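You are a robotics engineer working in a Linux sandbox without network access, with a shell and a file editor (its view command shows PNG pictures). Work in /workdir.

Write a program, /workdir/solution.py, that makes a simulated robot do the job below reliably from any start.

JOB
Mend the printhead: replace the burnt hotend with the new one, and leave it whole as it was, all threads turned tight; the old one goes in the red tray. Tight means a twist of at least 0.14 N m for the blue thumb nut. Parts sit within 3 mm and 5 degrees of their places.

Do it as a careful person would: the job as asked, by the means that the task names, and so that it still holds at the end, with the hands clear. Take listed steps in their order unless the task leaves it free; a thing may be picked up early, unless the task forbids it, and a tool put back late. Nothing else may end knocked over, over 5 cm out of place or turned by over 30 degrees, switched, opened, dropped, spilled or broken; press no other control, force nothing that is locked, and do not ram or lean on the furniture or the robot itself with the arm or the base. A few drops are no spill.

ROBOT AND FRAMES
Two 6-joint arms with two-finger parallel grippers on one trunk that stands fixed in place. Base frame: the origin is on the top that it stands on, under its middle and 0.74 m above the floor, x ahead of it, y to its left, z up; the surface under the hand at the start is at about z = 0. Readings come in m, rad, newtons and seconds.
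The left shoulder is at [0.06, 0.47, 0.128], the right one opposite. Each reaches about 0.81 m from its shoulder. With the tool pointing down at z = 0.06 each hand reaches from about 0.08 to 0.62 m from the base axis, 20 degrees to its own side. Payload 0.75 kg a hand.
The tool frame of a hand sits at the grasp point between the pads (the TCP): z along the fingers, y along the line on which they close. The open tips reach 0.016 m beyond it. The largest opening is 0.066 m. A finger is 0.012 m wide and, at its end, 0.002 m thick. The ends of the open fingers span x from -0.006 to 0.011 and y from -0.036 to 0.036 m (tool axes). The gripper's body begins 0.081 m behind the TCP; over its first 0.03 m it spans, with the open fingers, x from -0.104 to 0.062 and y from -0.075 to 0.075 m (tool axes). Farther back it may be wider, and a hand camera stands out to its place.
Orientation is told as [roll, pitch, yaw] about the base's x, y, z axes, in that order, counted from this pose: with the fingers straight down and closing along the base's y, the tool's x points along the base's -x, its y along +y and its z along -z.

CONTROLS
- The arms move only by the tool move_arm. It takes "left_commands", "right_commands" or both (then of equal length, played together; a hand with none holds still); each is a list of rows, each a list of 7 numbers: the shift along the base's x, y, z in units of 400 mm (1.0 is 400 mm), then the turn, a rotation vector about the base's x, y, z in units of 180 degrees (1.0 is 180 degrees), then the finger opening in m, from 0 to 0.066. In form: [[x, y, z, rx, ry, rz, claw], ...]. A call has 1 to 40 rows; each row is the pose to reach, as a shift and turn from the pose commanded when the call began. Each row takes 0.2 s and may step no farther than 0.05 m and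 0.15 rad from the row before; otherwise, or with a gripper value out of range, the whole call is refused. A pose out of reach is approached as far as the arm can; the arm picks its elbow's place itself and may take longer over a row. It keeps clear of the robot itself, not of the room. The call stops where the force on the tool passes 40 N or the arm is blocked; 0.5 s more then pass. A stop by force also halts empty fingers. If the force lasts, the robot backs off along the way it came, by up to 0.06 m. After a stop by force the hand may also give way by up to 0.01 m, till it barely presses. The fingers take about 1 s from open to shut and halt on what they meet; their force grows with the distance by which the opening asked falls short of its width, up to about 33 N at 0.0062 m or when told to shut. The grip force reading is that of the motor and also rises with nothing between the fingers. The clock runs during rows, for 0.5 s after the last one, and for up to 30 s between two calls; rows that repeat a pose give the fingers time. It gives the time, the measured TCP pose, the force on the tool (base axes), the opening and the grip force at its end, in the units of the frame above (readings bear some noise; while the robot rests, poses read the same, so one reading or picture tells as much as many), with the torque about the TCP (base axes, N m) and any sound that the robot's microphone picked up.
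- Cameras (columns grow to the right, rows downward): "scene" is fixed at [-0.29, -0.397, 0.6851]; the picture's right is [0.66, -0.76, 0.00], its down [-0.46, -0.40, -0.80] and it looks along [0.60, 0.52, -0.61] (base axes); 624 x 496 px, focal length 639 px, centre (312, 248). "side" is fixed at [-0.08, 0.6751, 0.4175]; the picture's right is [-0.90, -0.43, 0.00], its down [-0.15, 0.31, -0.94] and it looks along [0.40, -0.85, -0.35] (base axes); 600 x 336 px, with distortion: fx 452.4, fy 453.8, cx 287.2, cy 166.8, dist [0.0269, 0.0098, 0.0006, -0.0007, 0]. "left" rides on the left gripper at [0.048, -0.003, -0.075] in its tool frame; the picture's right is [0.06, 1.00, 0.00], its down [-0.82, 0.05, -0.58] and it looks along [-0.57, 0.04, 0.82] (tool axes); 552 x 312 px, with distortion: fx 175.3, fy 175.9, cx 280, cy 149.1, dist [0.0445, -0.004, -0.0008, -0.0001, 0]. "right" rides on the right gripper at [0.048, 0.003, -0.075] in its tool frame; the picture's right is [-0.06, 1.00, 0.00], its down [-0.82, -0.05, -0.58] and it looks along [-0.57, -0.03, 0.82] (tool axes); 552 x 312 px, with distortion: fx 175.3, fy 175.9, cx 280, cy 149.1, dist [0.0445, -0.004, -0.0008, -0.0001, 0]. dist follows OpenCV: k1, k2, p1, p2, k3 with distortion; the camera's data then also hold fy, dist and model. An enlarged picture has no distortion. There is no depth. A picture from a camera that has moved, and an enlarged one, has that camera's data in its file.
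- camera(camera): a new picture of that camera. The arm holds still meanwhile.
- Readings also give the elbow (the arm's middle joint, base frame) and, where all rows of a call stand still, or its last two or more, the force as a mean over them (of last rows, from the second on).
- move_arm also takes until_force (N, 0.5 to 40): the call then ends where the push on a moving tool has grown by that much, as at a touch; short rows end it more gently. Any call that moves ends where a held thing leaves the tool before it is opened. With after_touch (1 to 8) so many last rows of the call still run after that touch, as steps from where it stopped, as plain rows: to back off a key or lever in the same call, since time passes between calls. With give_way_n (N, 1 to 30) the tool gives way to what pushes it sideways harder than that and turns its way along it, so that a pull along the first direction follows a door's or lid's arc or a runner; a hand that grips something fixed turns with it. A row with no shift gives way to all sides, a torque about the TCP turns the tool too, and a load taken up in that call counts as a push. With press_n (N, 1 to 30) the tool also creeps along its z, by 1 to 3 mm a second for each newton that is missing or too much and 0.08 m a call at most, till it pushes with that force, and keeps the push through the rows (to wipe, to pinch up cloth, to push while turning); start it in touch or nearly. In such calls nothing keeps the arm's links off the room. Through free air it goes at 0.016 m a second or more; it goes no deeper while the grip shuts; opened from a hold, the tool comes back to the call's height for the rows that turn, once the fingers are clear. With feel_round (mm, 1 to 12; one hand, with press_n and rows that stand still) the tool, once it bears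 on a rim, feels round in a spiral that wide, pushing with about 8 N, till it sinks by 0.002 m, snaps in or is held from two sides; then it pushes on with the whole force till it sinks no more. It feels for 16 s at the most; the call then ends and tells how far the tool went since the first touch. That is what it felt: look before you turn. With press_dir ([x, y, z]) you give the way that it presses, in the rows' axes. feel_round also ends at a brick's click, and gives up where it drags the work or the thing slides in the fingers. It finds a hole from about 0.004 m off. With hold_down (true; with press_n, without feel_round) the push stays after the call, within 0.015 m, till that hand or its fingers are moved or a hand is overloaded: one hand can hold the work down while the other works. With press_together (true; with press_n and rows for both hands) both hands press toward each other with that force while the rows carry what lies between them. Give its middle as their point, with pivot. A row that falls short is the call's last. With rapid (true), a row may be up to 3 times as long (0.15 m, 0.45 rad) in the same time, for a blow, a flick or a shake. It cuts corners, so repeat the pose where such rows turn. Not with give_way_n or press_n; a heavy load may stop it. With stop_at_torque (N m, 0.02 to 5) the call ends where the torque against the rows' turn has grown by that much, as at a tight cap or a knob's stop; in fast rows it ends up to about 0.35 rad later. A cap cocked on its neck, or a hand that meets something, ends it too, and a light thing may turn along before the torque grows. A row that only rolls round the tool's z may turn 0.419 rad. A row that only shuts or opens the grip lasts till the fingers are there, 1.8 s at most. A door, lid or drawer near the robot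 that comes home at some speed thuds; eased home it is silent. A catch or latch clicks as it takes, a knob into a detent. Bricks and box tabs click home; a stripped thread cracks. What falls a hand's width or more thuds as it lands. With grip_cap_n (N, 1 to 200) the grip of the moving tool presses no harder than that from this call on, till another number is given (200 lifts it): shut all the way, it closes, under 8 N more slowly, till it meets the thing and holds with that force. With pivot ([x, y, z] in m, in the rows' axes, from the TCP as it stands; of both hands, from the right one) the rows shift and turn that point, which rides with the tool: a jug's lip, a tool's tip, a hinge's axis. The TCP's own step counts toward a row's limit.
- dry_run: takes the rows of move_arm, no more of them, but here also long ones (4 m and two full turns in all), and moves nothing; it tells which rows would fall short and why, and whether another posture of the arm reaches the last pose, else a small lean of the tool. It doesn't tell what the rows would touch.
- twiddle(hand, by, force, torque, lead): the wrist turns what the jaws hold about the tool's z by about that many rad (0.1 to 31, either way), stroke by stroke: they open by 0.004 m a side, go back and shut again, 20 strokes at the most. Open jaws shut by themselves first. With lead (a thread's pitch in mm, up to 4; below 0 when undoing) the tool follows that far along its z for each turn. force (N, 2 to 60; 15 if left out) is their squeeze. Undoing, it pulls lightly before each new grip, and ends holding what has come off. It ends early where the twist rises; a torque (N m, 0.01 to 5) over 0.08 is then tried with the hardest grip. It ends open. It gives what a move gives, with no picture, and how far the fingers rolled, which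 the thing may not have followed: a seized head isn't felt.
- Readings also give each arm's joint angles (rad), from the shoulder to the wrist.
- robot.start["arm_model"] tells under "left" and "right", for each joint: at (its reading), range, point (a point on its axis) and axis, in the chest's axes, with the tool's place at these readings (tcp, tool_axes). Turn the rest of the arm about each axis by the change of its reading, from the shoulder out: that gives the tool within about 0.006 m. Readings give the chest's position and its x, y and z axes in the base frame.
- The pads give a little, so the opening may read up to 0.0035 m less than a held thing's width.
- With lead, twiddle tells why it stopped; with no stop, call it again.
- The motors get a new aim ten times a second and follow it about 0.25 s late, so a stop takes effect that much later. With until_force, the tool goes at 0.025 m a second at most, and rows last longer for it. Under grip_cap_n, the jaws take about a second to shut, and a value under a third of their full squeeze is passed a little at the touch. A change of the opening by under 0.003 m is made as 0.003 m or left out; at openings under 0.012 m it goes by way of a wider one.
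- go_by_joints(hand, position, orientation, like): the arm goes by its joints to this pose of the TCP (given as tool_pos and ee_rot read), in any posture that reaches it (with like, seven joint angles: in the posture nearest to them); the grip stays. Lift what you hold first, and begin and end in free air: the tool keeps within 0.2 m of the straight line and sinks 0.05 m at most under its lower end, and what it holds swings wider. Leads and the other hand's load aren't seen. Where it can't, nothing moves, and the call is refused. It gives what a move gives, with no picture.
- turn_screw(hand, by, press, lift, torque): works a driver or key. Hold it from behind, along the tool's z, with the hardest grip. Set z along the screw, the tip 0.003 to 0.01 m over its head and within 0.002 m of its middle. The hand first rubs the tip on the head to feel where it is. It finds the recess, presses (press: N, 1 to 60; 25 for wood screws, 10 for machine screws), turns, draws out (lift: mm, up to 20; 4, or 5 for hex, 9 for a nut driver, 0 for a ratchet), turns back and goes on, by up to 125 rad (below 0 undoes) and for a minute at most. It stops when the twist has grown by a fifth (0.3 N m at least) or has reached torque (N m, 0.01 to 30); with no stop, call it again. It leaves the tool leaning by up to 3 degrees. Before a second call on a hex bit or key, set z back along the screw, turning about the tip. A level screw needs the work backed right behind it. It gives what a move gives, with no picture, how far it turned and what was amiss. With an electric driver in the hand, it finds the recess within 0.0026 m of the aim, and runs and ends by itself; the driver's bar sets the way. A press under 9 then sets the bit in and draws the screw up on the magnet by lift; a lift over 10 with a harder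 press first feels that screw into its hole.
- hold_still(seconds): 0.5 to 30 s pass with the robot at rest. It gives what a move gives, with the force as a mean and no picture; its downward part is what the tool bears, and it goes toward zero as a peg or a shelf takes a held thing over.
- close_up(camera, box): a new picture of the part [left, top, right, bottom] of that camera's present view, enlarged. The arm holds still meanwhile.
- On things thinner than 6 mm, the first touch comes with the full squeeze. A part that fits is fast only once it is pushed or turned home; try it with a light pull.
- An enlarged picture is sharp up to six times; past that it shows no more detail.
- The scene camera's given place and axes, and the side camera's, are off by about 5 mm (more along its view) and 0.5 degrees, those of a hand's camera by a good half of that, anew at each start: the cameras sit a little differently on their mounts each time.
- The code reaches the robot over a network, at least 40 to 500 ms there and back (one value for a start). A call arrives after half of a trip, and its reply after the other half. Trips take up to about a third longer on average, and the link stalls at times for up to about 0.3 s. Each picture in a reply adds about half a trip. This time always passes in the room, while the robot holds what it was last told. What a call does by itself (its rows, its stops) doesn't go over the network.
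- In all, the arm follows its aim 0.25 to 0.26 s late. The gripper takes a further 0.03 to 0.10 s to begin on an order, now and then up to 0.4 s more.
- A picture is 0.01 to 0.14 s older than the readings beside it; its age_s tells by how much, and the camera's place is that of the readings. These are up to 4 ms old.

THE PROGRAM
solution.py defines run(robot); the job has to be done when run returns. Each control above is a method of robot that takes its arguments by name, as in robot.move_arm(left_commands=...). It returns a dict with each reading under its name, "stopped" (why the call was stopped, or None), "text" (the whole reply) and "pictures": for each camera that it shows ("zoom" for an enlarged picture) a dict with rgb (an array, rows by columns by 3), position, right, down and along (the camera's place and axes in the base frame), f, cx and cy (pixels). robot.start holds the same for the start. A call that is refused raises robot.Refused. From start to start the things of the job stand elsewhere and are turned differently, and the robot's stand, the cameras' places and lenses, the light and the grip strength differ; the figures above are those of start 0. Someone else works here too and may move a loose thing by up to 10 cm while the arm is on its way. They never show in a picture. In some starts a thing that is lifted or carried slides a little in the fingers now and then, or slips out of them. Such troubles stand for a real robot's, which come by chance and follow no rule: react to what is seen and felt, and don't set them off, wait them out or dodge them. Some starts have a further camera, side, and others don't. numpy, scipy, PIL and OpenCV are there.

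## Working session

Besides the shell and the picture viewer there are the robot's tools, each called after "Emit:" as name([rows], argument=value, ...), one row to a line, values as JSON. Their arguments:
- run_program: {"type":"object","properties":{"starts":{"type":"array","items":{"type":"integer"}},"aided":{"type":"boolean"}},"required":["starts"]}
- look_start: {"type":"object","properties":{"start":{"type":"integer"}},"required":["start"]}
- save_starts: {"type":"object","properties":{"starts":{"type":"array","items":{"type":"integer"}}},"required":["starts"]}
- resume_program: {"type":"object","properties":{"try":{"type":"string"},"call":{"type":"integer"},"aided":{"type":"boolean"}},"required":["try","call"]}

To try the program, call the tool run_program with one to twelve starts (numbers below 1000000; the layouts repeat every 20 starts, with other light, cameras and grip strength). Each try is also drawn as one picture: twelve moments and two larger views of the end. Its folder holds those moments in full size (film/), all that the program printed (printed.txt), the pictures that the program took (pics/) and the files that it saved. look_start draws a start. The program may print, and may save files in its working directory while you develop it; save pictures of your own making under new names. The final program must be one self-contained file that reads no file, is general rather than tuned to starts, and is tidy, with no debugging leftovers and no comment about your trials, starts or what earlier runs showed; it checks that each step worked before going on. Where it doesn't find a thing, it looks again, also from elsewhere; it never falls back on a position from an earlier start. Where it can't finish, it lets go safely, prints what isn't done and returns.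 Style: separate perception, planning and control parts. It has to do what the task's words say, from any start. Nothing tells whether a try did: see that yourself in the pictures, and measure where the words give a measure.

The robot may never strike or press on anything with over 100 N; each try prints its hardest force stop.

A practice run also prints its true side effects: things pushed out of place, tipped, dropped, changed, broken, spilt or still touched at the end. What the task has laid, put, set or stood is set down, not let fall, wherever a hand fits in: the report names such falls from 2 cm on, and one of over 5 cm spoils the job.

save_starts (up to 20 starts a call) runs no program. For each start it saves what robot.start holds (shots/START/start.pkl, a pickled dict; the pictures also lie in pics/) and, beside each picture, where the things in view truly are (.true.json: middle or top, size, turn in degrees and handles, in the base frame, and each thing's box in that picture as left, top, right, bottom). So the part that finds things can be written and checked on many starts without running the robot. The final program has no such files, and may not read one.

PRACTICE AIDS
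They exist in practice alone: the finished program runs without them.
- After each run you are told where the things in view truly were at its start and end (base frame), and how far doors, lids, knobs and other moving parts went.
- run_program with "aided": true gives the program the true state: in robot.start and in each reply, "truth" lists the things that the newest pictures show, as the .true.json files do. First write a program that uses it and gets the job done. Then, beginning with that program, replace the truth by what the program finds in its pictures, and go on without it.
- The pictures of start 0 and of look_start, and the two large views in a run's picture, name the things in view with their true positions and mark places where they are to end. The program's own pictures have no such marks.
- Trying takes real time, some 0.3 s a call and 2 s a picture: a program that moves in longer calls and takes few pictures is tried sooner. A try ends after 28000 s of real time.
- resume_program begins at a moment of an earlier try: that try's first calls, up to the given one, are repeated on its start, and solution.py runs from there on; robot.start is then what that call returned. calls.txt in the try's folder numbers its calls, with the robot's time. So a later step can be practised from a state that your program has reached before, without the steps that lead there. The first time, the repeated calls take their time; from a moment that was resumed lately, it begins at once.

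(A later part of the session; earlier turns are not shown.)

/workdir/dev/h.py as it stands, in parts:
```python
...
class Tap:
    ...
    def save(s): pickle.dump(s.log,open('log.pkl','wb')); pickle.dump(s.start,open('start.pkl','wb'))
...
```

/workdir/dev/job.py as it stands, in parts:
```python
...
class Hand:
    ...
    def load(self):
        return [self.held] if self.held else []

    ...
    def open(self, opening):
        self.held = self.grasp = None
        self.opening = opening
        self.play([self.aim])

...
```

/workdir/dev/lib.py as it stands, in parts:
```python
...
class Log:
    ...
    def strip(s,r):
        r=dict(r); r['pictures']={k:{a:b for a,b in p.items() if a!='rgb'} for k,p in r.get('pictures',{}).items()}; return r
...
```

View /workdir/view/b.png

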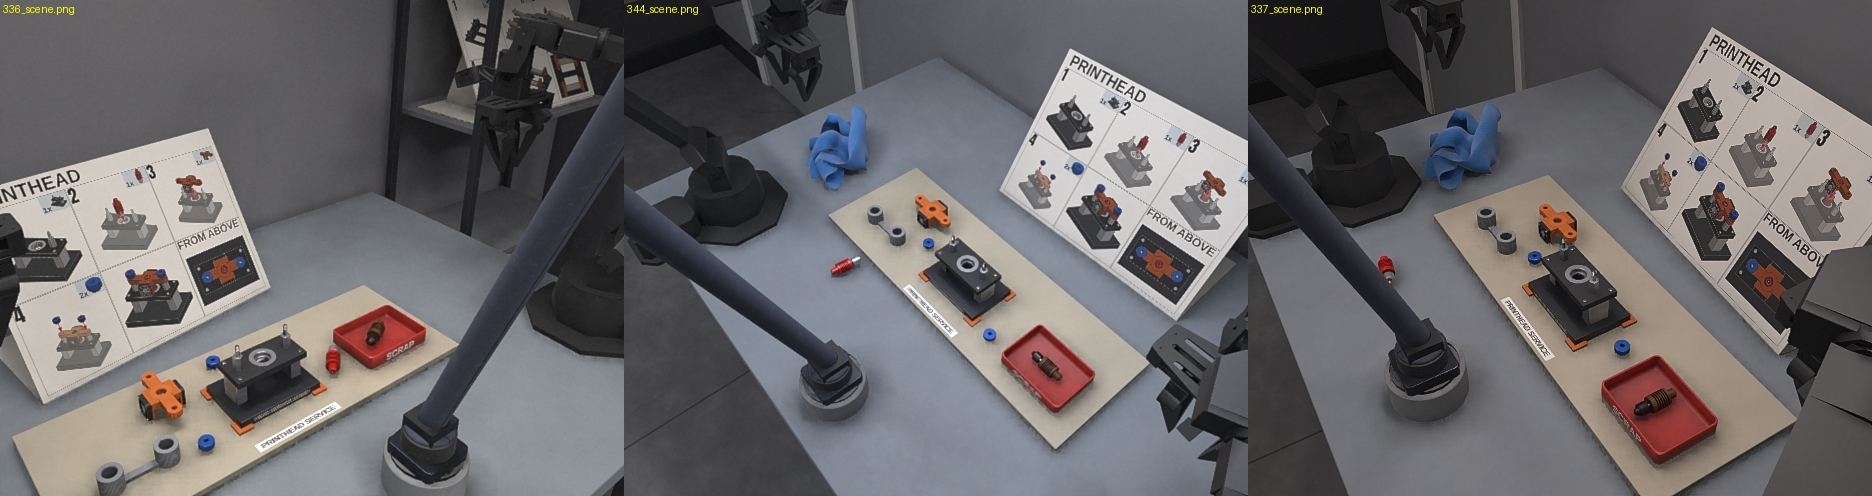

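```bash
cd /workdir; cat dev/lg.sh; dev/lg.sh 028_start1 311 425 | cut -c1-190; echo; dev/lg.sh 028_start1 482 620 | cut -c1-190
```

```text
#!/bin/bash
# lg.sh run from to : compact log
awk -v a=${2:-0} -v b=${3:-99999} '($1+0>=a && $1+0<=b && $1 ~ /^[0-9]+$/) || /^[A-Za-z.]*(Error|Trouble|Refused)/ || /line [0-9]+, in/' /workdir/runs/$1*/log.txt | sed -E 's/ +/ /g; s/\[ /[/g; s/ cpu [0-9.]+//; s/ ?57\.[0-9]\]/]/; s/look //; s/bench //; s/thumb //; s/, /\//g; s/File "[^"]*"//' | cut -c1-190
 311 426 == build_in new hotend
 311 426 <reach> right new hotend lean 5 wrist az -152 cam up open 36
 315 450 r (188/321) corr 3.7 | new hotend [(108/114)/(80/85)] at [-14.2 -110.9 11.2] z[50.3 27.4 -0.2] T[-15 -111 11] y119 t90 tool [-7.2 2.4 48.3] w34.5
 319 453 r (114/223) corr 0.7 | new hotend [(116/123)/(10/12)] at [-14. -110.9 11.1] z[50.3 27.5 0. ] T[-15 -111 11] y119 t90 tool [-7.4 2.1 12.9] w34.5
 326 459 r (181/292) corr 0.6 | new hotend [(75/82)/(18/23)] at [-15.2 -114.3 25.1] z[50.3 27.3 -1. ] T[-16 -114 25] y119 t91 tool [-7.7 0. 8.8] w20.4
 330 467 r (135/136) corr 2.2 | new hotend [(76/81)/(40/40)] at [71.5 -142.8 62.7] z[-0. -57.3 0.5] T[72 -142 62] y0 t89 tool [-7.7 0. 8.8] w20.4
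 335 472 r (87/90) corr 1.0 | new hotend [(70/79)/(41/42)] at [72.2 -142.6 17.2] z[0.4 -57.3 0.3] T[72 -142 17] y0 t90 tool [-7.5 0.1 8.5] w20.4
 339 475 r (77/79) corr 0.3 | new hotend [(71/80)/(42/42)] at [73.2 -142.7 10.7] z[0.1 -57.3 -0.3] T[73 -142 11] y0 t90 tool [-7.6 0. 8.5] w20.4
 344 479 r (111/124) corr 0.3 | new hotend [(101/111)/(88/89)] at [74.4 -142.5 10.8] z[-0. -57.3 -0.4] T[74 -142 11] y0 t90 tool [-13.4 -2.8 33.7] w34.3
 351 485 <reach> right new hotend lean 35 wrist az -90 cam down open 36
 355 493 r (179/196) corr 2.2 | new hotend [(109/110)/(98/99)] at [74.2 -142.4 11.1] z[0. -57.3 -0.3] T[74 -142 11] y0 t90 tool [13.9 -2.7 48.2] w34.3
 359 496 r (117/130) corr 0.2 | new hotend [(108/109)/(74/75)] at [74.5 -142.7 10.7] z[-0.1 -57.3 -0.2] T[74 -142 11] y0 t90 tool [-4.1 3.9 19.1] w34.3
 366 502 r (137/157) corr 0.7 | new hotend [(62/62)/(56/56)] at [70.5 -144.3 26.5] z[0.4 -57.3 0. ] T[70 -144 27] y0 t90 tool [-6.1 0. 15.6] w20.4
 370 512 r (350/359) corr 3.3 | new hotend [(66/67)/(89/89)] at [-0.3 -5. 115.9] z[0.3 0.4] T[-1 -5 115] y157 t1 tool [-6.1 -0. 15.6] w20.4
 374 515 r (387/400) corr 0.5 | new hotend [(68/68)/(60/61)] at [2.5 -1. 98.2] z[0.2 -0.2] T[2 -1 98] y157 t1 tool [-6. -0. 15.6] w20.4
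 378 518 r (376/408) corr 0.4 | new hotend [(67/68)/(60/60)] at [2. -2.3 87. ] z[-0.1 0.3] T[2 -2 87] y157 t0 tool [-6. -0. 15.6] w20.4
 382 520 r (367/394) corr 0.4 | new hotend [(62/67)/(58/58)] at [0.6 -0.7 89.1] z[-0.1 -0.4] T[0 -1 89] y158 t0 tool [-5.9 -0. 15.5] w20.4
 386 523 r (380/427) corr 0.4 | new hotend [(64/68)/(60/60)] at [0.9 -2. 78.8] z[0.1 0.4] T[0 -2 78] y157 t1 tool [-5.9 -0. 15.5] w20.4
 390 526 r (356/407) corr 0.2 | new hotend [(62/68)/(59/59)] at [1.2 0.1 70.3] z[0.1 0.1] T[1 0 70] y157 t1 tool [-5.9 -0. 15.5] w20.4
 398 532 r (357/407) corr 0.4 | new hotend [(56/65)/(59/60)] at [0. -0.2 70.1] z[-0.1 0.2] T[0 0 70] y158 t0 tool [-5.8 -0.1 15.5] w20.4
 402 535 r (354/410) corr 0.3 | new hotend [(32/36)/(31/31)] at [0.4 0.7 67.5] z[0.1 -0.5] T[0 1 67] y157 t0 tool [-5.8 0. 15.5] w20.4
 406 540 r (358/415) corr 0.1 | new hotend [(32/37)/(30/30)] at [0.5 0.9 67.6] z[-0. -0.5] T[0 1 67] y157 t0 tool [-5.8 0. 15.5] w20.4
 410 545 r (362/422) corr 0.2 | new hotend [(31/34)/(27/27)] at [0.4 0.1 63.1] z[0.1 0.5] T[0 0 63] y157 t1 tool [-5.8 0. 15.5] w20.4
 414 547 r (362/427) corr 0.3 | new hotend [(32/33)/(26/26)] at [0.2 0.3 62.7] z[0.1 -0.] T[0 0 62] y157 t1 tool [-5.8 -0. 15.5] w20.4
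 419 551 r (370/413) corr 1.3 | new hotend [(58/70)/(61/61)] at [0.1 0.2 62.9] z[0. -0.] T[0 0 62] y157 t0 tool [-33.8 0.9 34.1] w34.3
 425 558 == build_in fan cover
 425 558 <reach> left fan cover lean 10 wrist az 180 cam up open 66
 314 422 <find> burnt hotend scene False [275.4 -181.8 28.2] [0.4 -57.3 1.2]
 316 436 l (222/234) corr 1.7 w66.1
 319 436 <find> burnt hotend left False [275.4 -181.8 28.2] [0.4 -57.3 1.2]
 321 442 l (58/68) corr 5.2 w66.1
 324 442 <find> burnt hotend left False [275.4 -181.8 28.2] [0.4 -57.3 1.2]
 326 447 l (98/99) corr 3.0 w66.1
 329 447 <find> burnt hotend left False [275.4 -181.8 28.2] [0.4 -57.3 1.2]
 332 459 r (146/172) corr 1.6 w34.6
 336 459 <find> burnt hotend right False [275.4 -181.8 28.2] [0.4 -57.3 1.2]
 338 465 r (31/31) corr 1.7 w34.6
 342 465 <find> burnt hotend right False [275.4 -181.8 28.2] [0.4 -57.3 1.2]
 344 470 r (53/53) corr 4.1 w34.6
 348 470 <find> burnt hotend right False [275.4 -181.8 28.2] [0.4 -57.3 1.2]
 348 470 TROUBLE the burnt hotend is not in sight
 357 477 <find_seated> burnt hotend False
 362 477 <find> burnt hotend scene False [275.4 -181.8 28.2] [0.4 -57.3 1.2]
 367 477 <find> burnt hotend scene False [275.4 -181.8 28.2] [0.4 -57.3 1.2]
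 369 490 l (225/238) corr 4.1 w66.1
 372 490 <find> burnt hotend left False [275.4 -181.8 28.2] [0.4 -57.3 1.2]
 374 496 l (61/68) corr 5.4 w66.1
 376 496 <find> burnt hotend left False [275.4 -181.8 28.2] [0.4 -57.3 1.2]
 378 501 l (97/100) corr 3.3 w66.1
 381 501 <find> burnt hotend left False [275.4 -181.8 28.2] [0.4 -57.3 1.2]
 384 512 r (138/164) corr 5.0 w34.6
 386 512 <find> burnt hotend right True [274.5 -180.9 26.9] [0. -57.3 -0. ]
 387 519 <recover>
 393 519 <gone> burnt hotend
 394 519 <find_seated> burnt hotend False
 399 519 <find> burnt hotend scene False [274.5 -180.9 26.9] [0. -57.3 -0. ]
 404 519 <find> burnt hotend scene False [274.5 -180.9 26.9] [0. -57.3 -0. ]
 406 532 l (227/240) corr 5.3 w66.1
 409 532 <find> burnt hotend left False [274.5 -180.9 26.9] [0. -57.3 -0. ]
 411 538 l (57/66) corr 5.2 w66.1
 414 538 <find> burnt hotend left False [274.5 -180.9 26.9] [0. -57.3 -0. ]
 416 543 l (97/98) corr 2.8 w66.1
 419 543 <find> burnt hotend left False [274.5 -180.9 26.9] [0. -57.3 -0. ]
 422 555 r (138/169) corr 0.3 w34.6
 424 555 <find> burnt hotend right True [275. -180.9 26.9] [-0.2 -57.3 -0. ]
 425 561 == build_in new hotend
 425 561 <reach> left new hotend lean 10 wrist az -5 cam up open 36
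 317 481 <gone> burnt hotend
 318 481 <find_seated> burnt hotend False
 322 481 <find> burnt hotend scene False [-180.4 112.7 10.9] [-57.2 3.5 0. ]
 326 481 <find> burnt hotend scene False [-180.4 112.7 10.9] [-57.2 3.5 0. ]
 328 515 l (200/227) corr 0.5 w66.0
 331 515 <find> burnt hotend left True [-180.1 112.2 10.9] [-57.2 3.9 0. ]
 332 523 <recover>
 338 523 <gone> burnt hotend
 339 523 <find_seated> burnt hotend False
 343 523 <find> burnt hotend scene False [-180.1 112.2 10.9] [-57.2 3.9 0. ]
 347 523 <find> burnt hotend scene False [-180.1 112.2 10.9] [-57.2 3.9 0. ]
 349 537 l (195/228) corr 0.2 w66.0
 352 537 <find> burnt hotend left False [-180.1 112.2 10.9] [-57.2 3.9 0. ]
 354 543 l (72/82) corr 3.3 w66.0
 358 543 <find> burnt hotend left False [-180.1 112.2 10.9] [-57.2 3.9 0. ]
 360 549 l (91/103) corr 2.5 w66.0
 364 549 <find> burnt hotend left False [-180.1 112.2 10.9] [-57.2 3.9 0. ]
 367 562 r (142/170) corr 2.9 w34.5
 369 562 <find> burnt hotend right True [224. -178.7 26.9] [57.3 -0.1 0. ]
 370 570 == build_in new hotend
 370 570 <reach> left new hotend lean 30 wrist az 50 cam up open 48
 374 586 l (34/36) corr 4.1 | new hotend [(75/108)/(24/33)] at [-206.5 219.9 -2.3] z[-10.2 -56.4 -1.2] T[-207 211 -1] y-10 t90 tool [0.2 -11.6 59.8] w48.4
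 375 590 TROUBLE the arm stopped: out of reach
 385 595 <gone> burnt hotend
 386 595 <find_seated> burnt hotend False
 390 595 <find> burnt hotend scene False [224. -178.7 26.9] [57.3 -0.1 0. ]
 394 595 <find> burnt hotend scene False [224. -178.7 26.9] [57.3 -0.1 0. ]
 396 610 l (174/201) corr 7.3 w48.4
 399 610 <find> burnt hotend left True [-157.5 111.6 10.9] [-54. 19.1 0. ]
 400 619 <recover>
 406 619 <gone> burnt hotend
 407 619 <find_seated> burnt hotend False
 411 619 <find> burnt hotend scene False [-157.5 111.6 10.9] [-54. 19.1 0. ]
 415 619 <find> burnt hotend scene False [-157.5 111.6 10.9] [-54. 19.1 0. ]
 417 632 l (167/197) corr 0.4 w48.4
 420 632 <find> burnt hotend left True [-142.2 119.5 10.9] [-54.6 17.3 0. ]
 421 640 == scrap burnt hotend
 421 640 TROUBLE neither hand can move the burnt hotend
 311 414 l (115/115) corr 7.3 | new hotend [(103/108)/(76/76)] at [-130.7 46.7 -1.5] z[-33.4 46.5 -0.3] T[-131 47 -1] y36 t90 tool [21.2 5.7 42.5] w54.0
 315 417 l (115/116) corr 0.9 | new hotend [(112/117)/(75/75)] at [-130.6 46.6 -1.8] z[-33.4 46.5 -0.3] T[-131 47 -1] y36 t90 tool [10.7 6.3 9.7] w54.0
 322 422 l (108/109) corr 0.7 | new hotend [(31/90)/(22/27)] at [-122.7 49.3 14.8] z[-52.2 23.6 -0. ] T[-123 48 15] y62 t90 tool [17.5 -0.2 2.8] w20.7
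 326 430 l (83/83) corr 5.5 | new hotend [(34/87)/(1/6)] at [75. -141.8 58.8] z[-0.6 -57.3 -1.7] T[76 -140 59] y175 t91 tool [17.6 -0.2 2.7] w20.7
 331 434 l (74/74) corr 2.0 | new hotend [(43/87)/(4/9)] at [74.5 -143.8 17.3] z[0.1 -57.3 -0. ] T[76 -142 17] y177 t90 tool [17.7 -0.1 2.5] w20.7
 335 437 l (64/64) corr 0.8 | new hotend [(46/85)/(3/12)] at [72.1 -145.9 10.2] z[-0.6 -57.3 -0.2] T[73 -144 11] y176 t90 tool [17.6 -0. 2.5] w20.7
 340 441 l (96/96) corr 0.8 | new hotend [(109/112)/(21/21)] at [73.3 -146.2 10.2] z[-4.2 -57.1 -0.2] T[73 -144 11] y176 t90 tool [27.7 3. 25.3] w34.8
 347 448 <reach> right new hotend lean 35 wrist az -94 cam down open 36
 351 457 r (137/143) corr 2.6 | new hotend [(109/110)/(66/67)] at [73.2 -145.9 10.6] z[-4. -57.2 -0.4] T[73 -144 11] y176 t90 tool [12.8 3. 45.8] w34.4
 355 459 r (77/109) corr 1.0 | new hotend [(104/107)/(66/66)] at [73.3 -146.1 10.5] z[-4. -57.2 -0.6] T[73 -144 11] y176 t90 tool [-4.2 0.3 17.6] w34.4
 361 464 r (75/79) corr 1.2 | new hotend [(65/65)/(39/39)] at [71.3 -147.8 27.7] z[-4.1 -57.2 -0.4] T[71 -146 28] y176 t90 tool [-6.2 -0. 15.2] w20.4
 365 473 r (307/316) corr 6.0 | new hotend [(63/66)/(52/52)] at [-4.6 1.1 119.6] z[0.4 -0.7] T[-5 2 119] y35 t1 tool [-6.1 -0. 15. ] w20.4
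 369 476 r (369/387) corr 0.8 | new hotend [(55/60)/(38/39)] at [-2.6 1.2 96.3] z[-0.1 -0.2] T[-3 2 96] y35 t0 tool [-5.9 -0. 14.8] w20.4
 373 478 r (376/398) corr 0.9 | new hotend [(56/61)/(37/37)] at [-1.7 0.5 88.6] z[-0.1 -0.2] T[-2 1 88] y35 t0 tool [-5.9 -0. 14.8] w20.4
 377 480 r (399/426) corr 0.1 | new hotend [(61/63)/(39/39)] at [-0.1 -0.1 88.3] z[-0.1 -0.3] T[0 0 88] y35 t0 tool [-5.9 -0. 14.8] w20.4
 381 483 r (413/457) corr 0.5 | new hotend [(54/63)/(39/39)] at [0.9 -2. 77.3] z[-0.4 0.4] T[1 -1 77] y35 t0 tool [-5.9 -0. 14.8] w20.4
 385 485 r (409/462) corr 0.3 | new hotend [(60/64)/(39/39)] at [0.4 -0.8 69.2] z[0.1 -0.2] T[0 -1 69] y34 t0 tool [-5.8 -0. 15.1] w20.4
 391 489 r (409/462) corr 0.9 | new hotend [(58/63)/(39/39)] at [1.3 -0. 70.2] z[0.2 -0.] T[1 0 70] y34 t0 tool [-5.9 -0. 14.9] w20.4
 396 492 r (381/433) corr 0.9 | new hotend [(56/63)/(37/39)] at [-0.5 -0. 70.1] z[0.5 0.1] T[-1 0 70] y34 t1 tool [-6. -0. 14.9] w20.4
 400 494 r (366/419) corr 0.5 | new hotend [(29/30)/(15/17)] at [-0.6 0. 62.4] z[-0. 0.1] T[-1 1 62] y35 t0 tool [-6.1 -0.2 14.9] w20.4
 404 496 r (387/441) corr 0.2 | new hotend [(30/31)/(14/17)] at [-0.7 0.1 62.4] z[-0.3 -0.7] T[0 1 62] y35 t1 tool [-6. -0.4 15. ] w20.4
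 409 500 r (406/457) corr 1.9 | new hotend [(57/66)/(43/44)] at [-0.2 0.4 62.7] z[-0. -0.6] T[0 1 62] y35 t0 tool [-28.8 0.6 35.3] w34.4
 415 507 == build_in fan cover
 415 507 <reach> left fan cover lean 15 wrist az -91 cam up open 66
 419 513 l (221/228) corr 11.2 | fan cover [(365/379)/(19/91)] at [45.1 220.9 14.4] z[-0.7 0.2] T[44 221 15] y91 t0 tool [-7.2 11.7 49.9] w65.9
 423 516 l (152/153) corr 0.6 | fan cover [(378/411)/(20/80)] at [44.8 221. 14.3] z[-0.3 -0.2] T[44 221 15] y91 t0 tool [1.5 0.3 14.4] w65.9

 482 624 == screw_on nut
 482 624 <reach> left nut lean 1 wrist az 120 cam down open 34
 486 630 l (255/260) corr 1.8 | nut [(126/127)/(48/48)] at [-41.8 111.4 6.7] z[-0.6 1.1] T[-43 111 7] y-63 t0 tool [2.7 -1.6 56.9] w33.8
 490 633 l (148/153) corr 0.7 | nut [(139/139)/(33/37)] at [-42.2 111.5 7. ] z[-0.6 1.1] T[-43 111 7] y-63 t0 tool [3.8 -0.8 17.2] w33.8
 496 638 l (218/225) corr 0.5 | nut [(88/91)/(18/19)] at [-41.5 113.2 24.9] z[-1.7 0.9] T[-43 113 25] y-62 t0 tool [3.1 0.1 13.9] w19.5
 500 643 l (229/240) corr 1.7 | nut [(79/92)/(15/15)] at [-1.2 38.7 132.8] z[0. -0.4] T[-1 39 132] y-48 t2 tool [3.5 0. 13.2] w19.5
 505 648 l (264/285) corr 0.7 | nut [(80/91)/(4/4)] at [-1.3 38.8 111.3] z[3.6 -2.8] T[-2 39 111] y65 t3 tool [3.1 0.1 13.7] w19.5
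 509 650 l (252/263) corr 0.2 | nut [(90/91)/(1/1)] at [1.2 38.5 105.6] z[0.4 -0.8] T[1 39 105] y64 t2 tool [3.5 0. 13. ] w19.5
 513 652 l (247/260) corr 0.4 | nut [(90/93)/(1/1)] at [-0.4 37.6 106. ] z[0.9 -0.9] T[-1 38 105] y65 t2 tool [3.5 0. 12.9] w19.5
 517 655 l (243/254) corr 0.3 | nut [(79/92)/(3/3)] at [-0.1 38.2 102.4] z[0.4 -1.2] T[0 38 102] y65 t0 tool [3. 0. 14.1] w19.5
 521 660 l (209/221) corr 0.2 | nut [(84/89)/(0/0)] at [-0.5 38.5 100.4] z[2.2 -0.2] T[0 38 101] y87 t0 tool [2.5 -0.1 15.6] w19.6
 525 662 l (210/222) corr 0.1 | nut [(88/95)/(0/0)] at [-0.1 38. 101.8] z[2.6 -0.8] T[-1 38 102] y87 t0 tool [3.4 -0. 14.4] w19.5
 530 668 l (244/257) corr 0.3 | nut [(80/96)/(0/0)] at [-1.4 41. 102.2] z[-2.8 -1.] T[-1 39 107] y67 t1 tool [0.5 0.3 22.9] w19.5
 530 668 TROUBLE the nut slid in the fingers
 534 671 l (291/312) corr 0.7 | nut [(92/104)/(0/0)] at [-2.2 42.4 129. ] z[-2.9 -0.3] T[-2 40 134] y66 t0 tool [0.3 0.4 23.2] w19.5
 542 674 <recover>
 546 676 == screw_on nut
 550 682 l (167/179) corr 0.4 | nut [(70/98)/(35/36)] at [-6. 37. 138.7] z[-0.5 -0.5] T[-6 38 139] y-28 t4 tool [3.6 0. 18.4] w19.5
 555 687 l (266/284) corr 0.5 | nut [(72/95)/(41/42)] at [-1.8 38.1 113.7] z[7.4 -3.8 56.7] T[-2 38 114] y71 t10 tool [3.1 0.1 18.8] w19.5
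 559 690 l (230/244) corr 0.8 | nut [(83/94)/(7/7)] at [-1.1 36.4 105.4] z[0.9 -0.9] T[-2 37 106] y70 t4 tool [3.2 0. 18.7] w19.5
 563 692 l (238/247) corr 0.5 | nut [(81/95)/(5/5)] at [-0.9 38.5 106.6] z[0.3 -1.] T[-1 38 107] y70 t3 tool [3. 0.1 19.1] w19.5
 574 702 l (236/248) corr 0.2 | nut [(90/100)/(2/6)] at [-0.4 37.8 105.8] z[0.2 -0.9] T[0 37 108] y70 t4 tool [2.3 0.2 20.3] w19.5
 578 704 l (237/247) corr 0.3 | nut [(87/99)/(6/6)] at [-0.1 38.2 102.2] z[0.5 -1.5] T[0 38 102] y70 t0 tool [2.9 0.1 19.1] w19.5
 582 709 l (210/227) corr 0.4 | nut [(96/100)/(0/0)] at [-0.4 37.9 101.1] z[3.2 1.4] T[0 38 101] y92 t0 tool [2.6 0. 20.4] w19.5
 586 712 l (194/211) corr 0.3 | nut [(99/102)/(0/0)] at [-0.9 38.2 100.1] z[3. 1.4] T[-1 38 102] y93 t0 tool [2.1 0.1 21.6] w19.5
 587 714 TROUBLE the arm stopped: stopped in row 2 (left hand): the held thing left the tool; the commanded pose is now the measured one
 600 726 <find_seated> nut True
 600 726 <recover>
 603 726 == screw_on nut
 603 726 <reach> left nut lean 0 wrist az -35 cam down open 34
 607 734 l (335/343) corr 1.2 | nut [(104/122)/(30/30)] at [0.1 38. 101.4] z[-0. 0.1] T[0 38 101] y82 t0 tool [6.4 2. 60.1] w34.0
 611 737 l (318/331) corr 0.6 | nut [(123/131)/(5/5)] at [0.2 38. 101.5] z[-0. 0.1] T[0 38 101] y82 t0 tool [2.7 1.8 22.3] w34.0
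 618 742 l (303/318) corr 0.3 | nut [(124/135)/(17/17)] at [0.1 37.9 101.8] z[0. 0.] T[0 38 101] y82 t0 tool [4. 0.2 13.5] w34.0
 485 648 l (143/147) corr 3.5 | new hotend [(112/113)/(70/70)] at [40.6 239.7 10.9] z[49.8 28.4 -0.2] T[39 240 11] y-60 t90 tool [-18.9 5.9 45. ] w63.5
 489 651 l (151/152) corr 0.6 | new hotend [(120/133)/(70/71)] at [40.5 239.7 10.8] z[49.8 28.4 -0.3] T[39 240 11] y-60 t90 tool [5.4 7. 17.4] w63.5
 495 656 l (193/196) corr 1.1 | new hotend [(86/91)/(46/46)] at [44.5 235.1 31. ] z[15.4 55.2 -0.2] T[43 235 31] y-17 t90 tool [9.8 0.1 17.3] w20.5
 499 666 l (253/283) corr 4.7 | new hotend [(71/87)/(59/59)] at [-4.1 -1.3 115.4] z[0.8 -0.3] T[-4 -1 115] y-116 t0 tool [9.8 0. 17.4] w20.5
 503 670 l (322/337) corr 0.3 | new hotend [(84/89)/(46/46)] at [2. 1.2 95.1] z[0.1 -0.1] T[2 2 95] y-116 t0 tool [9.8 0. 17.4] w20.5
 507 673 l (339/358) corr 0.4 | new hotend [(79/83)/(44/44)] at [-1. -0.2 88.7] z[-0. -0.] T[-1 0 88] y-116 t0 tool [9.8 0. 17.4] w20.5
 512 676 l (341/357) corr 0.2 | new hotend [(73/79)/(44/44)] at [-0.3 -0.2 87.9] z[-0.3 0.] T[0 0 88] y-116 t1 tool [9.8 0. 17.4] w20.5
 516 680 l (343/369) corr 0.3 | new hotend [(59/59)/(44/44)] at [-1.4 0.4 80.6] z[0.3 -0.3] T[-1 1 80] y-116 t0 tool [9.8 0. 17.4] w20.5
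 520 683 l (386/414) corr 0.2 | new hotend [(55/56)/(39/40)] at [-1.2 -0. 70.1] z[0.4 0.8] T[-1 0 70] y-116 t0 tool [9.8 0.1 17.3] w20.5
 531 693 l (360/391) corr 0.2 | new hotend [(62/63)/(38/40)] at [0.2 -0.4 70. ] z[-0. 1.1] T[0 0 70] y-115 t1 tool [9.9 0.1 17.3] w20.5
 542 704 l (375/405) corr 0.2 | new hotend [(62/66)/(39/40)] at [-0.5 -0.7 70.3] z[0.1 1.4] T[-1 0 70] y-115 t1 tool [9.8 0.1 17.3] w20.5
 554 716 l (328/372) corr 0.4 | new hotend [(34/38)/(20/20)] at [-0. 0.3 62.7] z[0.2 -0.3] T[0 1 62] y-115 t1 tool [10. 0.2 17.1] w20.5
 558 718 l (334/375) corr 0.2 | new hotend [(35/38)/(19/19)] at [-0.1 -0.5 62.7] z[0.4 0.7] T[0 0 62] y-114 t0 tool [9.8 0.1 17.2] w20.5
 563 724 l (469/504) corr 0.8 | new hotend [(57/59)/(46/46)] at [-0. -0.3 62.8] z[0.4 0.5] T[0 0 62] y-114 t0 tool [32. 3.2 41.9] w34.6
 569 731 <gone> burnt hotend
 569 731 <find_seated> burnt hotend False
 574 731 <find> burnt hotend scene False [-95.8 124. 10.9] [-53.6 20.3 0. ]
 579 731 <find> burnt hotend scene False [-95.8 124. 10.9] [-53.6 20.3 0. ]
 581 743 l (172/189) corr 1.3 w34.6
 584 743 <find> burnt hotend left True [-91.5 121.3 10.9] [-55. 16. 0.]
 585 750 == scrap burnt hotend
 585 750 TROUBLE neither hand can move the burnt hotend
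 592 750 <gone> burnt hotend
 593 750 <find_seated> burnt hotend False
 598 750 <find> burnt hotend scene False [-91.5 121.3 10.9] [-55. 16. 0.]
 603 750 <find> burnt hotend scene False [-91.5 121.3 10.9] [-55. 16. 0.]
 605 781 l (169/191) corr 0.2 w34.6
 608 781 <find> burnt hotend left True [-91.4 124.6 10.9] [-54.6 17.3 0. ]
 609 788 <recover>
 614 788 <gone> burnt hotend
 614 788 <find_seated> burnt hotend False
 619 788 <find> burnt hotend scene False [-91.4 124.6 10.9] [-54.6 17.3 0. ]
 483 733 l (174/200) corr 0.2 w48.4
 486 733 <find> burnt hotend left True [-143.5 121. 10.9] [-53.9 19.3 0. ]
 487 740 <recover>
 493 740 <gone> burnt hotend
 494 740 <find_seated> burnt hotend False
 498 740 <find> burnt hotend scene False [-143.5 121. 10.9] [-53.9 19.3 0. ]
 502 740 <find> burnt hotend scene False [-143.5 121. 10.9] [-53.9 19.3 0. ]
 504 755 l (173/197) corr 0.0 w48.4
 506 755 <find> burnt hotend left True [-137.9 122. 10.9] [-54.5 17.5 0. ]
 507 762 == scrap burnt hotend
 507 762 TROUBLE neither hand can move the burnt hotend
 515 762 <gone> burnt hotend
 516 762 <find_seated> burnt hotend False
 520 762 <find> burnt hotend scene False [-137.9 122. 10.9] [-54.5 17.5 0. ]
 524 762 <find> burnt hotend scene False [-137.9 122. 10.9] [-54.5 17.5 0. ]
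 526 794 l (172/197) corr 0.1 w48.4
 529 794 <find> burnt hotend left True [-140.6 122.3 10.9] [-54.6 17.3 0. ]
 530 801 <recover>
 536 801 <gone> burnt hotend
 537 801 <find_seated> burnt hotend False
 541 801 <find> burnt hotend scene False [-140.6 122.3 10.9] [-54.6 17.3 0. ]
 545 801 <find> burnt hotend scene False [-140.6 122.3 10.9] [-54.6 17.3 0. ]
 547 815 l (169/198) corr 0.1 w48.4
 550 815 <find> burnt hotend left True [-139.2 121. 10.9] [-54.7 17.2 0. ]
 551 822 == scrap burnt hotend
 551 822 TROUBLE neither hand can move the burnt hotend
 559 822 <gone> burnt hotend
 560 822 <find_seated> burnt hotend False
 564 822 <find> burnt hotend scene False [-139.2 121. 10.9] [-54.7 17.2 0. ]
 568 822 <find> burnt hotend scene False [-139.2 121. 10.9] [-54.7 17.2 0. ]
 570 854 l (169/197) corr 0.3 w48.4
 573 854 <find> burnt hotend left True [-145.2 118.5 10.9] [-53.9 19.4 0. ]
 574 862 <recover>
 580 862 <gone> burnt hotend
 581 862 <find_seated> burnt hotend False
 585 862 <find> burnt hotend scene False [-145.2 118.5 10.9] [-53.9 19.4 0. ]
 589 862 <find> burnt hotend scene False [-145.2 118.5 10.9] [-53.9 19.4 0. ]
 591 876 l (168/196) corr 0.3 w48.4
 594 876 <find> burnt hotend left True [-145.1 117.1 10.9] [-54. 19.2 0. ]
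 595 883 == scrap burnt hotend
 595 883 TROUBLE neither hand can move the burnt hotend
 603 883 <gone> burnt hotend
 604 883 <find_seated> burnt hotend False
 608 883 <find> burnt hotend scene False [-145.1 117.1 10.9] [-54. 19.2 0. ]
 612 883 <find> burnt hotend scene False [-145.1 117.1 10.9] [-54. 19.2 0. ]
 614 915 l (168/198) corr 0.1 w48.4
 617 915 <find> burnt hotend left True [-141.8 124.5 10.9] [-54.5 17.6 0. ]
 618 922 <recover>
 482 572 l (106/119) corr 0.6 | nut [(85/93)/(0/0)] at [2.9 112.8 25.8] z[-0.8 1.7] T[2 113 26] y-55 t0 tool [2.4 0. 13.7] w19.6
 486 577 l (266/274) corr 1.4 | nut [(83/93)/(0/0)] at [0.7 39.8 135.2] z[-0. 0.7] T[1 40 135] y-56 t2 tool [2.7 0.1 13.2] w19.6
 491 582 l (315/336) corr 0.3 | nut [(78/86)/(0/0)] at [1.3 39.1 108.5] z[2.6 -7.1 56.8] T[1 40 108] y106 t5 tool [2.7 0. 15.8] w19.6
 495 584 l (253/268) corr 0.4 | nut [(75/90)/(0/0)] at [0.6 38.8 104.1] z[0.1 -0.5] T[1 38 106] y105 t3 tool [1.4 0.1 17.8] w19.6
 506 593 l (252/266) corr 0.4 | nut [(77/94)/(0/0)] at [0.6 36.5 108.6] z[0.1 -0.1] T[0 37 109] y105 t3 tool [2.6 0. 15.8] w19.6
 513 598 l (254/272) corr 0.5 | nut [(80/95)/(0/0)] at [-0.8 39.9 104.5] z[0.5 -1.] T[-1 39 106] y105 t3 tool [1.5 0.1 17.7] w19.6
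 519 603 l (236/249) corr 0.4 | nut [(80/93)/(0/0)] at [0.7 36.4 103.2] z[-0.1 0.3] T[1 36 103] y106 t4 tool [2.5 0. 16. ] w19.6
 523 607 l (213/220) corr 0.3 | nut [(81/93)/(0/0)] at [-4.9 34.5 103.8] z[1.9 1.3] T[-5 34 103] y130 t6 tool [3.3 -0. 14.7] w19.6
 527 609 l (208/216) corr 0.3 | nut [(78/88)/(0/0)] at [-6. 36.3 104.7] z[2. 1.] T[-5 35 106] y130 t5 tool [1.9 0.1 16.8] w19.6
 533 616 TROUBLE the nut is not where it was expected
 533 616 l (275/290) corr 0.8 | nut [(3/138)/(0/0)] at [-5.2 35.1 102.2] z[1.8 1.5] T[-17 41 67] y-173 t0 tool [2.6 -1.1 14.3] w34.4
 542 621 <gone> nut
 544 621 <find_seated> nut False
 546 621 <find> nut scene True [215.9 100.3 78.7] [-0. 0.]
 546 621 <recover>
 550 621 == screw_on nut
 550 621 <reach> left nut lean 15 wrist az 150 cam up open 28
 554 663 l (316/332) corr 2.2 | nut [(97/105)/(0/0)] at [-17.4 40.7 66.7] z[0.1 0.] T[-17 41 67] y-173 t0 tool [-9. 2.3 51.1] w28.5
 558 665 l (249/259) corr 1.3 | nut [(97/108)/(0/0)] at [-17.3 40.7 67. ] z[0.2 0.2] T[-17 41 67] y-173 t0 tool [1.6 2.4 18.3] w28.5
 564 670 l (168/202) corr 0.9 | nut [(75/77)/(0/0)] at [-17.2 42.9 80.5] z[0.1 -0.6] T[-17 43 84] y-173 t0 tool [0.6 0.2 15.5] w19.6
 569 684 l (221/276) corr 2.4 | nut [(92/105)/(13/18)] at [-10.2 110.3 55.7] z[-5.6 -1.6 57. ] T[-9 111 59] y67 t29 tool [0.8 0.4 18.5] w19.6
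 574 688 l (176/209) corr 1.0 | nut [(93/96)/(0/23)] at [-5.7 112.3 12.6] z[-1.1 -0.6] T[-5 113 15] y67 t25 tool [-0.5 0.2 19.8] w19.6
 578 691 l (163/185) corr 0.3 | nut [(107/114)/(0/24)] at [-6.8 111.6 5.6] z[-0.5 0.2] T[-6 113 9] y67 t24 tool [-0.7 0.1 20.2] w19.6
 583 695 l (173/191) corr 0.5 | nut [(126/126)/(0/18)] at [-2.5 114.1 5.8] z[-0.7 0.2] T[-3 114 7] y64 t0 tool [-17.4 -1.8 49.1] w33.7
 588 699 <reach> left nut lean 1 wrist az 176 cam down open 34
 592 705 l (88/109) corr 2.0 | nut [(124/128)/(0/0)] at [-2.4 113.9 6.4] z[-0.6 0.4] T[-3 114 7] y64 t0 tool [-0. -1. 52.2] w33.7
 596 708 l (101/115) corr 1.4 | nut [(138/138)/(0/0)] at [-2.4 114.4 7.1] z[-0.9 0.8] T[-3 114 7] y64 t0 tool [2.9 0.1 17.6] w33.7
 602 712 l (82/100) corr 0.5 | nut [(91/95)/(0/0)] at [-2.8 116.3 24.3] z[-1.3 0.7] T[-4 116 25] y64 t1 tool [2.7 0. 15.1] w19.6
 606 717 l (245/260) corr 1.6 | nut [(83/92)/(0/0)] at [0.2 39.9 132.5] z[-0.4 0.3] T[0 40 133] y64 t2 tool [2.4 0.1 15.7] w19.6
 611 722 l (313/338) corr 0.4 | nut [(81/96)/(0/0)] at [-0.4 39.5 109.3] z[2.4 -6.1 56.9] T[0 39 110] y-131 t4 tool [2.1 0.1 18.1] w19.6
 615 724 l (254/269) corr 0.6 | nut [(80/94)/(0/0)] at [0.6 37.5 106.9] z[-0.5 -0.3] T[1 38 107] y-131 t3 tool [2.7 -0. 17.1] w19.6
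 619 726 l (250/264) corr 0.7 | nut [(78/96)/(0/0)] at [-0.9 38.8 100.7] z[-0.4 0.6] T[0 38 102] y-131 t0 tool [1.3 0.1 19.4] w19.6
```

```bash
cd /workdir; dev/lg.sh 028_start19 468 560 | cut -c1-190; echo;  dev/lg.sh 028_start19 825 900 | cut -c1-190; echo; dev/lg.sh 028_start13 369 380 | cut -c1-190; cd dev; python3 - <<'EOF'
import pickle
L=pickle.load(open('../runs/028_start13/log.pkl','rb'))
for x in L:
    if 371<=x[0]<=375: print(x[0],x[1],len(x[2].get('left_commands',[])),[ (k,v) for k,v in x[3].items() if 'reach' in k or k in('left_joint angles','left_tool_pos')])
EOF
```

```text
 468 559 == screw_on nut
 468 559 <reach> left nut lean 1 wrist az 106 cam down open 34
 472 565 l (91/103) corr 2.6 | nut [(124/127)/(0/0)] at [4.1 111.3 7. ] z[-0.3 1.1] T[4 111 7] y-55 t0 tool [0.9 -0.7 55.9] w33.7
 476 567 l (110/130) corr 0.3 | nut [(138/138)/(0/0)] at [4. 111.6 7.2] z[-0.5 1.3] T[4 111 7] y-55 t0 tool [4. -1.8 17.6] w33.7
 482 572 l (106/119) corr 0.6 | nut [(85/93)/(0/0)] at [2.9 112.8 25.8] z[-0.8 1.7] T[2 113 26] y-55 t0 tool [2.4 0. 13.7] w19.6
 486 577 l (266/274) corr 1.4 | nut [(83/93)/(0/0)] at [0.7 39.8 135.2] z[-0. 0.7] T[1 40 135] y-56 t2 tool [2.7 0.1 13.2] w19.6
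 491 582 l (315/336) corr 0.3 | nut [(78/86)/(0/0)] at [1.3 39.1 108.5] z[2.6 -7.1 56.8] T[1 40 108] y106 t5 tool [2.7 0. 15.8] w19.6
 495 584 l (253/268) corr 0.4 | nut [(75/90)/(0/0)] at [0.6 38.8 104.1] z[0.1 -0.5] T[1 38 106] y105 t3 tool [1.4 0.1 17.8] w19.6
 506 593 l (252/266) corr 0.4 | nut [(77/94)/(0/0)] at [0.6 36.5 108.6] z[0.1 -0.1] T[0 37 109] y105 t3 tool [2.6 0. 15.8] w19.6
 513 598 l (254/272) corr 0.5 | nut [(80/95)/(0/0)] at [-0.8 39.9 104.5] z[0.5 -1.] T[-1 39 106] y105 t3 tool [1.5 0.1 17.7] w19.6
 519 603 l (236/249) corr 0.4 | nut [(80/93)/(0/0)] at [0.7 36.4 103.2] z[-0.1 0.3] T[1 36 103] y106 t4 tool [2.5 0. 16. ] w19.6
 523 607 l (213/220) corr 0.3 | nut [(81/93)/(0/0)] at [-4.9 34.5 103.8] z[1.9 1.3] T[-5 34 103] y130 t6 tool [3.3 -0. 14.7] w19.6
 527 609 l (208/216) corr 0.3 | nut [(78/88)/(0/0)] at [-6. 36.3 104.7] z[2. 1.] T[-5 35 106] y130 t5 tool [1.9 0.1 16.8] w19.6
 533 616 TROUBLE the nut is not where it was expected
 533 616 l (275/290) corr 0.8 | nut [(3/138)/(0/0)] at [-5.2 35.1 102.2] z[1.8 1.5] T[-17 41 67] y-173 t0 tool [2.6 -1.1 14.3] w34.4
 542 621 <gone> nut
 544 621 <find_seated> nut False
 546 621 <find> nut scene True [215.9 100.3 78.7] [-0. 0.]
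 546 621 <recover>
 550 621 == screw_on nut
 550 621 <reach> left nut lean 15 wrist az 150 cam up open 28
 554 663 l (316/332) corr 2.2 | nut [(97/105)/(0/0)] at [-17.4 40.7 66.7] z[0.1 0.] T[-17 41 67] y-173 t0 tool [-9. 2.3 51.1] w28.5
 558 665 l (249/259) corr 1.3 | nut [(97/108)/(0/0)] at [-17.3 40.7 67. ] z[0.2 0.2] T[-17 41 67] y-173 t0 tool [1.6 2.4 18.3] w28.5

 828 952 <wind> 1.5 fr 0.07 9 9 8 5 -> 0.01
 833 957 l (265/304) corr 0.5 | nut [(128/133)/(0/0)] at [0.1 -38.6 98.9] z[1.2 -0.] T[0 -38 98] y-98 t0 tool [3.3 0.4 14.4] w33.7
 838 965 <wind> 1.5 fr 0.07 10 8 7 11 -> 0.04
 843 969 l (264/298) corr 0.4 | nut [(125/132)/(0/0)] at [0.2 -38.6 98. ] z[1.2 -0.1] T[0 -38 97] y-72 t0 tool [2.6 0.9 15.2] w33.7
 853 984 TROUBLE the arm stopped: stopped in row 4 (left hand): the held thing left the tool; the commanded pose is now the measured one
 866 997 <recover>
 868 997 == screw_on nut
 868 997 <reach> left nut lean 0 wrist az 109 cam up open 34
 872 1005 l (275/302) corr 0.6 | nut [(117/122)/(0/0)] at [0. -38.4 97.3] z[1.1 -0.] T[0 -38 96] y149 t0 tool [1.5 -2.3 64.1] w34.0
 876 1008 l (257/297) corr 0.6 | nut [(131/132)/(0/0)] at [0.1 -38.7 97.7] z[1.1 -0.] T[0 -38 96] y149 t0 tool [3.2 3. 22.8] w34.0
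 885 1014 l (268/307) corr 0.6 | nut [(122/130)/(0/0)] at [0.2 -38.8 97.5] z[1.1 -0.] T[0 -38 96] y149 t0 tool [2.6 0.2 13.6] w34.0
 887 1017 <wind> 0.25 fr 0.07 35 -> 0.28
 892 1019 l (265/299) corr 0.4 | nut [(125/132)/(0/0)] at [0.3 -38.7 97.6] z[1.1 -0.] T[0 -38 96] y142 t0 tool [2.9 0.6 14.1] w34.0
 894 1022 <wind> 0.12 fr 0.07 33 -> 0.26

 369 562 <find> burnt hotend right True [224. -178.7 26.9] [57.3 -0.1 0. ]
 370 570 == build_in new hotend
 370 570 <reach> left new hotend lean 30 wrist az 50 cam up open 48
 374 586 l (34/36) corr 4.1 | new hotend [(75/108)/(24/33)] at [-206.5 219.9 -2.3] z[-10.2 -56.4 -1.2] T[-207 211 -1] y-10 t90 tool [0.2 -11.6 59.8] w48.4
 375 590 TROUBLE the arm stopped: out of reach
371 move_arm 19 [('left_tool_pos', [0.0403, 0.2698, 0.064]), ('left_joint angles', [1.197, -0.557, 0.0, 2.765, 0.695, 0.801, 1.607])]
372 camera 0 []
373 close_up 0 []
374 close_up 0 []
375 move_arm 7 [('left_tool_pos', [0.0393, 0.2651, 0.0565]), ('left_joint angles', [1.22, -0.517, 0.0, 2.777, 0.735, 0.74, 1.578]), ('left hand out of reach, approached as far as the arm can', "row 4 (row 4: the arm would meet the robot's body; short by 0.009 m and 0.0 rad)")]
```

```bash
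cd /workdir; sed -i 's#runs/$1\*/log.txt#runs/$1/log.txt#' dev/lg.sh; cd dev; python3 replay.py -o ../runs/028_start19/looks/0{491,495,506,513}.pkl; cd ..; python3 - <<'EOF'
from PIL import Image
import numpy as np
ims=[np.array(Image.open(f'view/r0{n}.jpg'))[:,552:1104] for n in (491,495,506,513)]
Image.fromarray(np.vstack([np.hstack(ims[:2]),np.hstack(ims[2:])])).resize((1656,936)).save('view/a.png')
EOF
```

```text
028_start19/0491 (315, 336) corr 0.3 | thumb nut [(78, 86), (0, 0)] [1.3 39.1 108.5] z[2.6 -7.1 56.8] T[1 40 108] y106 t5 0.8s 
028_start19/0495 (253, 268) corr 0.4 | thumb nut [(75, 90), (0, 0)] [0.6 38.8 104.1] z[0.1 -0.5 57.3] T[1 38 106] y105 t3 0.8s 
028_start19/0506 (252, 266) corr 0.4 | thumb nut [(77, 94), (0, 0)] [0.6 36.5 108.6] z[0.1 -0.1 57.3] T[0 37 109] y105 t3 0.8s 
028_start19/0513 (254, 272) corr 0.5 | thumb nut [(80, 95), (0, 0)] [-0.8 39.9 104.5] z[0.5 -1. 57.3] T[-1 39 106] y105 t3 0.8s 
```

View /workdir/view/a.png

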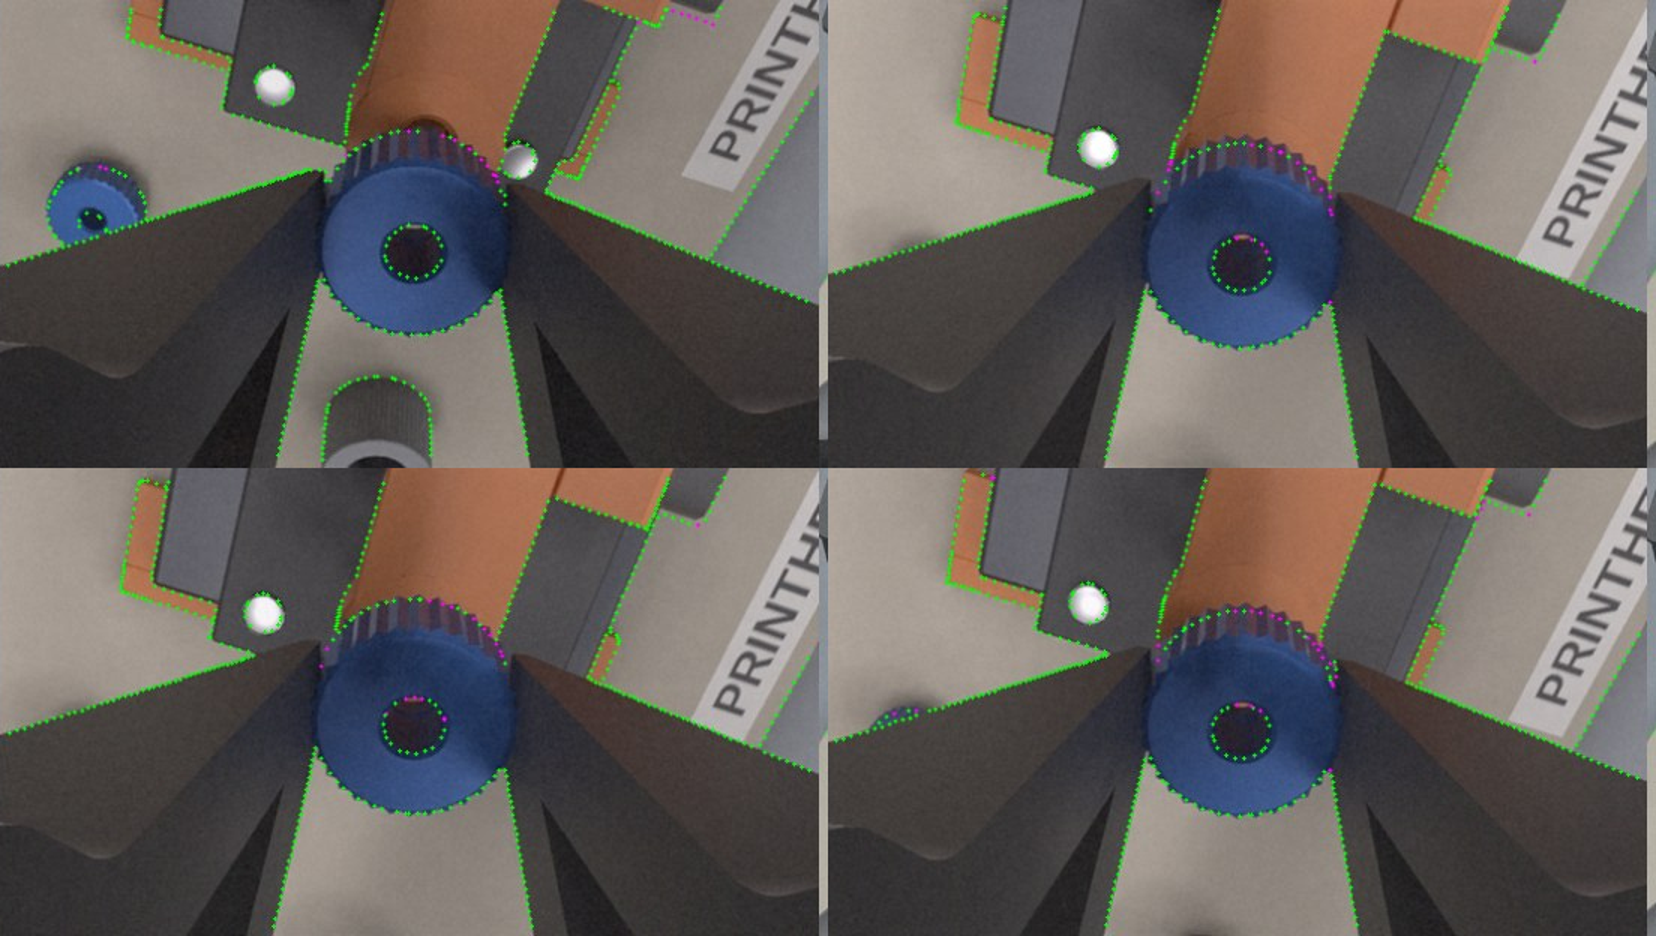

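```bash
cd /workdir/dev; cat > t27.py <<'EOF'
import re,glob,sys,numpy as np
def rows(f):
    out=[]
    for l in open(f):
        m=re.match(r'\s*(\d+)\s+\d+ look (\w).*\| (.*?) \[\((\d+), (\d+)\)(?:, \((\d+), (\d+)\))?\] at \[(.*?)\] z.*?T\[(.*?)\] y(\S+) t(\S+) tool \[(.*?)\] w(\S+)',l)
        if m:
            g=m.groups(); A=lambda s:np.array(s.split(),float)
            out.append(dict(n=int(g[0]),name=g[2],far=int(g[6] or 0),at=A(g[7]),T=A(g[8]),tilt=float(g[10]),tool=A(g[11]),w=float(g[12])))
        elif '==' in l or 'TROUBLE' in l: out.append(dict(n=int(l.split()[0]),name=l.split(None,2)[2].strip()))
    return out
if __name__=='__main__':
  for f in sorted(glob.glob('../runs/02[78]_*/log.txt')):
    R=rows(f); mode=''; s=''
    for a,b in zip(R,R[1:]):
        if a['name'].startswith('=='): mode=a['name']
        if 'at' in a and 'at' in b and 'nut' in a['name'] and a['w']<21 and b['w']<21 and b['n']-a['n']==4 and 100<a['at'][2]<104.5 and abs(a['at'][0])<3 and 'put_aside' in mode:
            s+=f" {a['at'][2]-96.5:.1f}>{b['at'][2]-96.5:.1f}(T{a['T'][2]-96.5:.0f}>{b['T'][2]-96.5:.0f})"
    print(f[8:-8],s)
EOF
python3 t27.py
```

```text
027_start0  6.1>11.2(T6>12) 5.6>5.6(T4>4) 6.3>6.4(T6>6) 6.3>9.3(T6>10)
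027_start11  4.7>4.8(T4>6) 5.5>5.6(T6>6) 6.1>7.6(T6>8) 7.6>27.0(T8>26) 4.8>4.9(T4>4) 5.8>5.7(T6>6) 6.3>11.7(T6>12)
027_start2  5.6>5.7(T6>6) 6.6>8.7(T6>8) 5.9>5.9(T6>6) 6.6>8.4(T6>8)
027_start6  6.6>10.6(T6>10) 5.9>5.8(T4>4) 6.5>6.4(T6>6) 7.6>9.9(T6>10)
028_start1  6.3>7.5(T6>8) 6.9>11.4(T6>12) 6.2>6.4(T6>6) 7.0>9.6(T6>10)
028_start12  7.2>9.7(T6>8) 6.2>6.3(T6>6) 6.8>9.2(T6>8)
028_start13  6.4>8.3(T6>8) 5.7>5.5(T6>6) 6.0>9.0(T6>8)
028_start19  6.4>6.7(T6>6) 7.2>9.5(T6>8) 6.3>6.5(T6>6) 7.1>11.0(T6>10)
028_start3  6.7>10.0(T6>10) 6.4>10.1(T6>10)
028_start4  6.3>7.3(T6>8) 7.0>10.2(T8>10) 6.1>10.7(T6>10)
028_start5  7.3>10.7(T6>10) 5.6>5.5(T6>6) 6.5>9.3(T6>10)
028_start7  6.9>11.0(T6>10) 5.9>9.8(T6>10)
```

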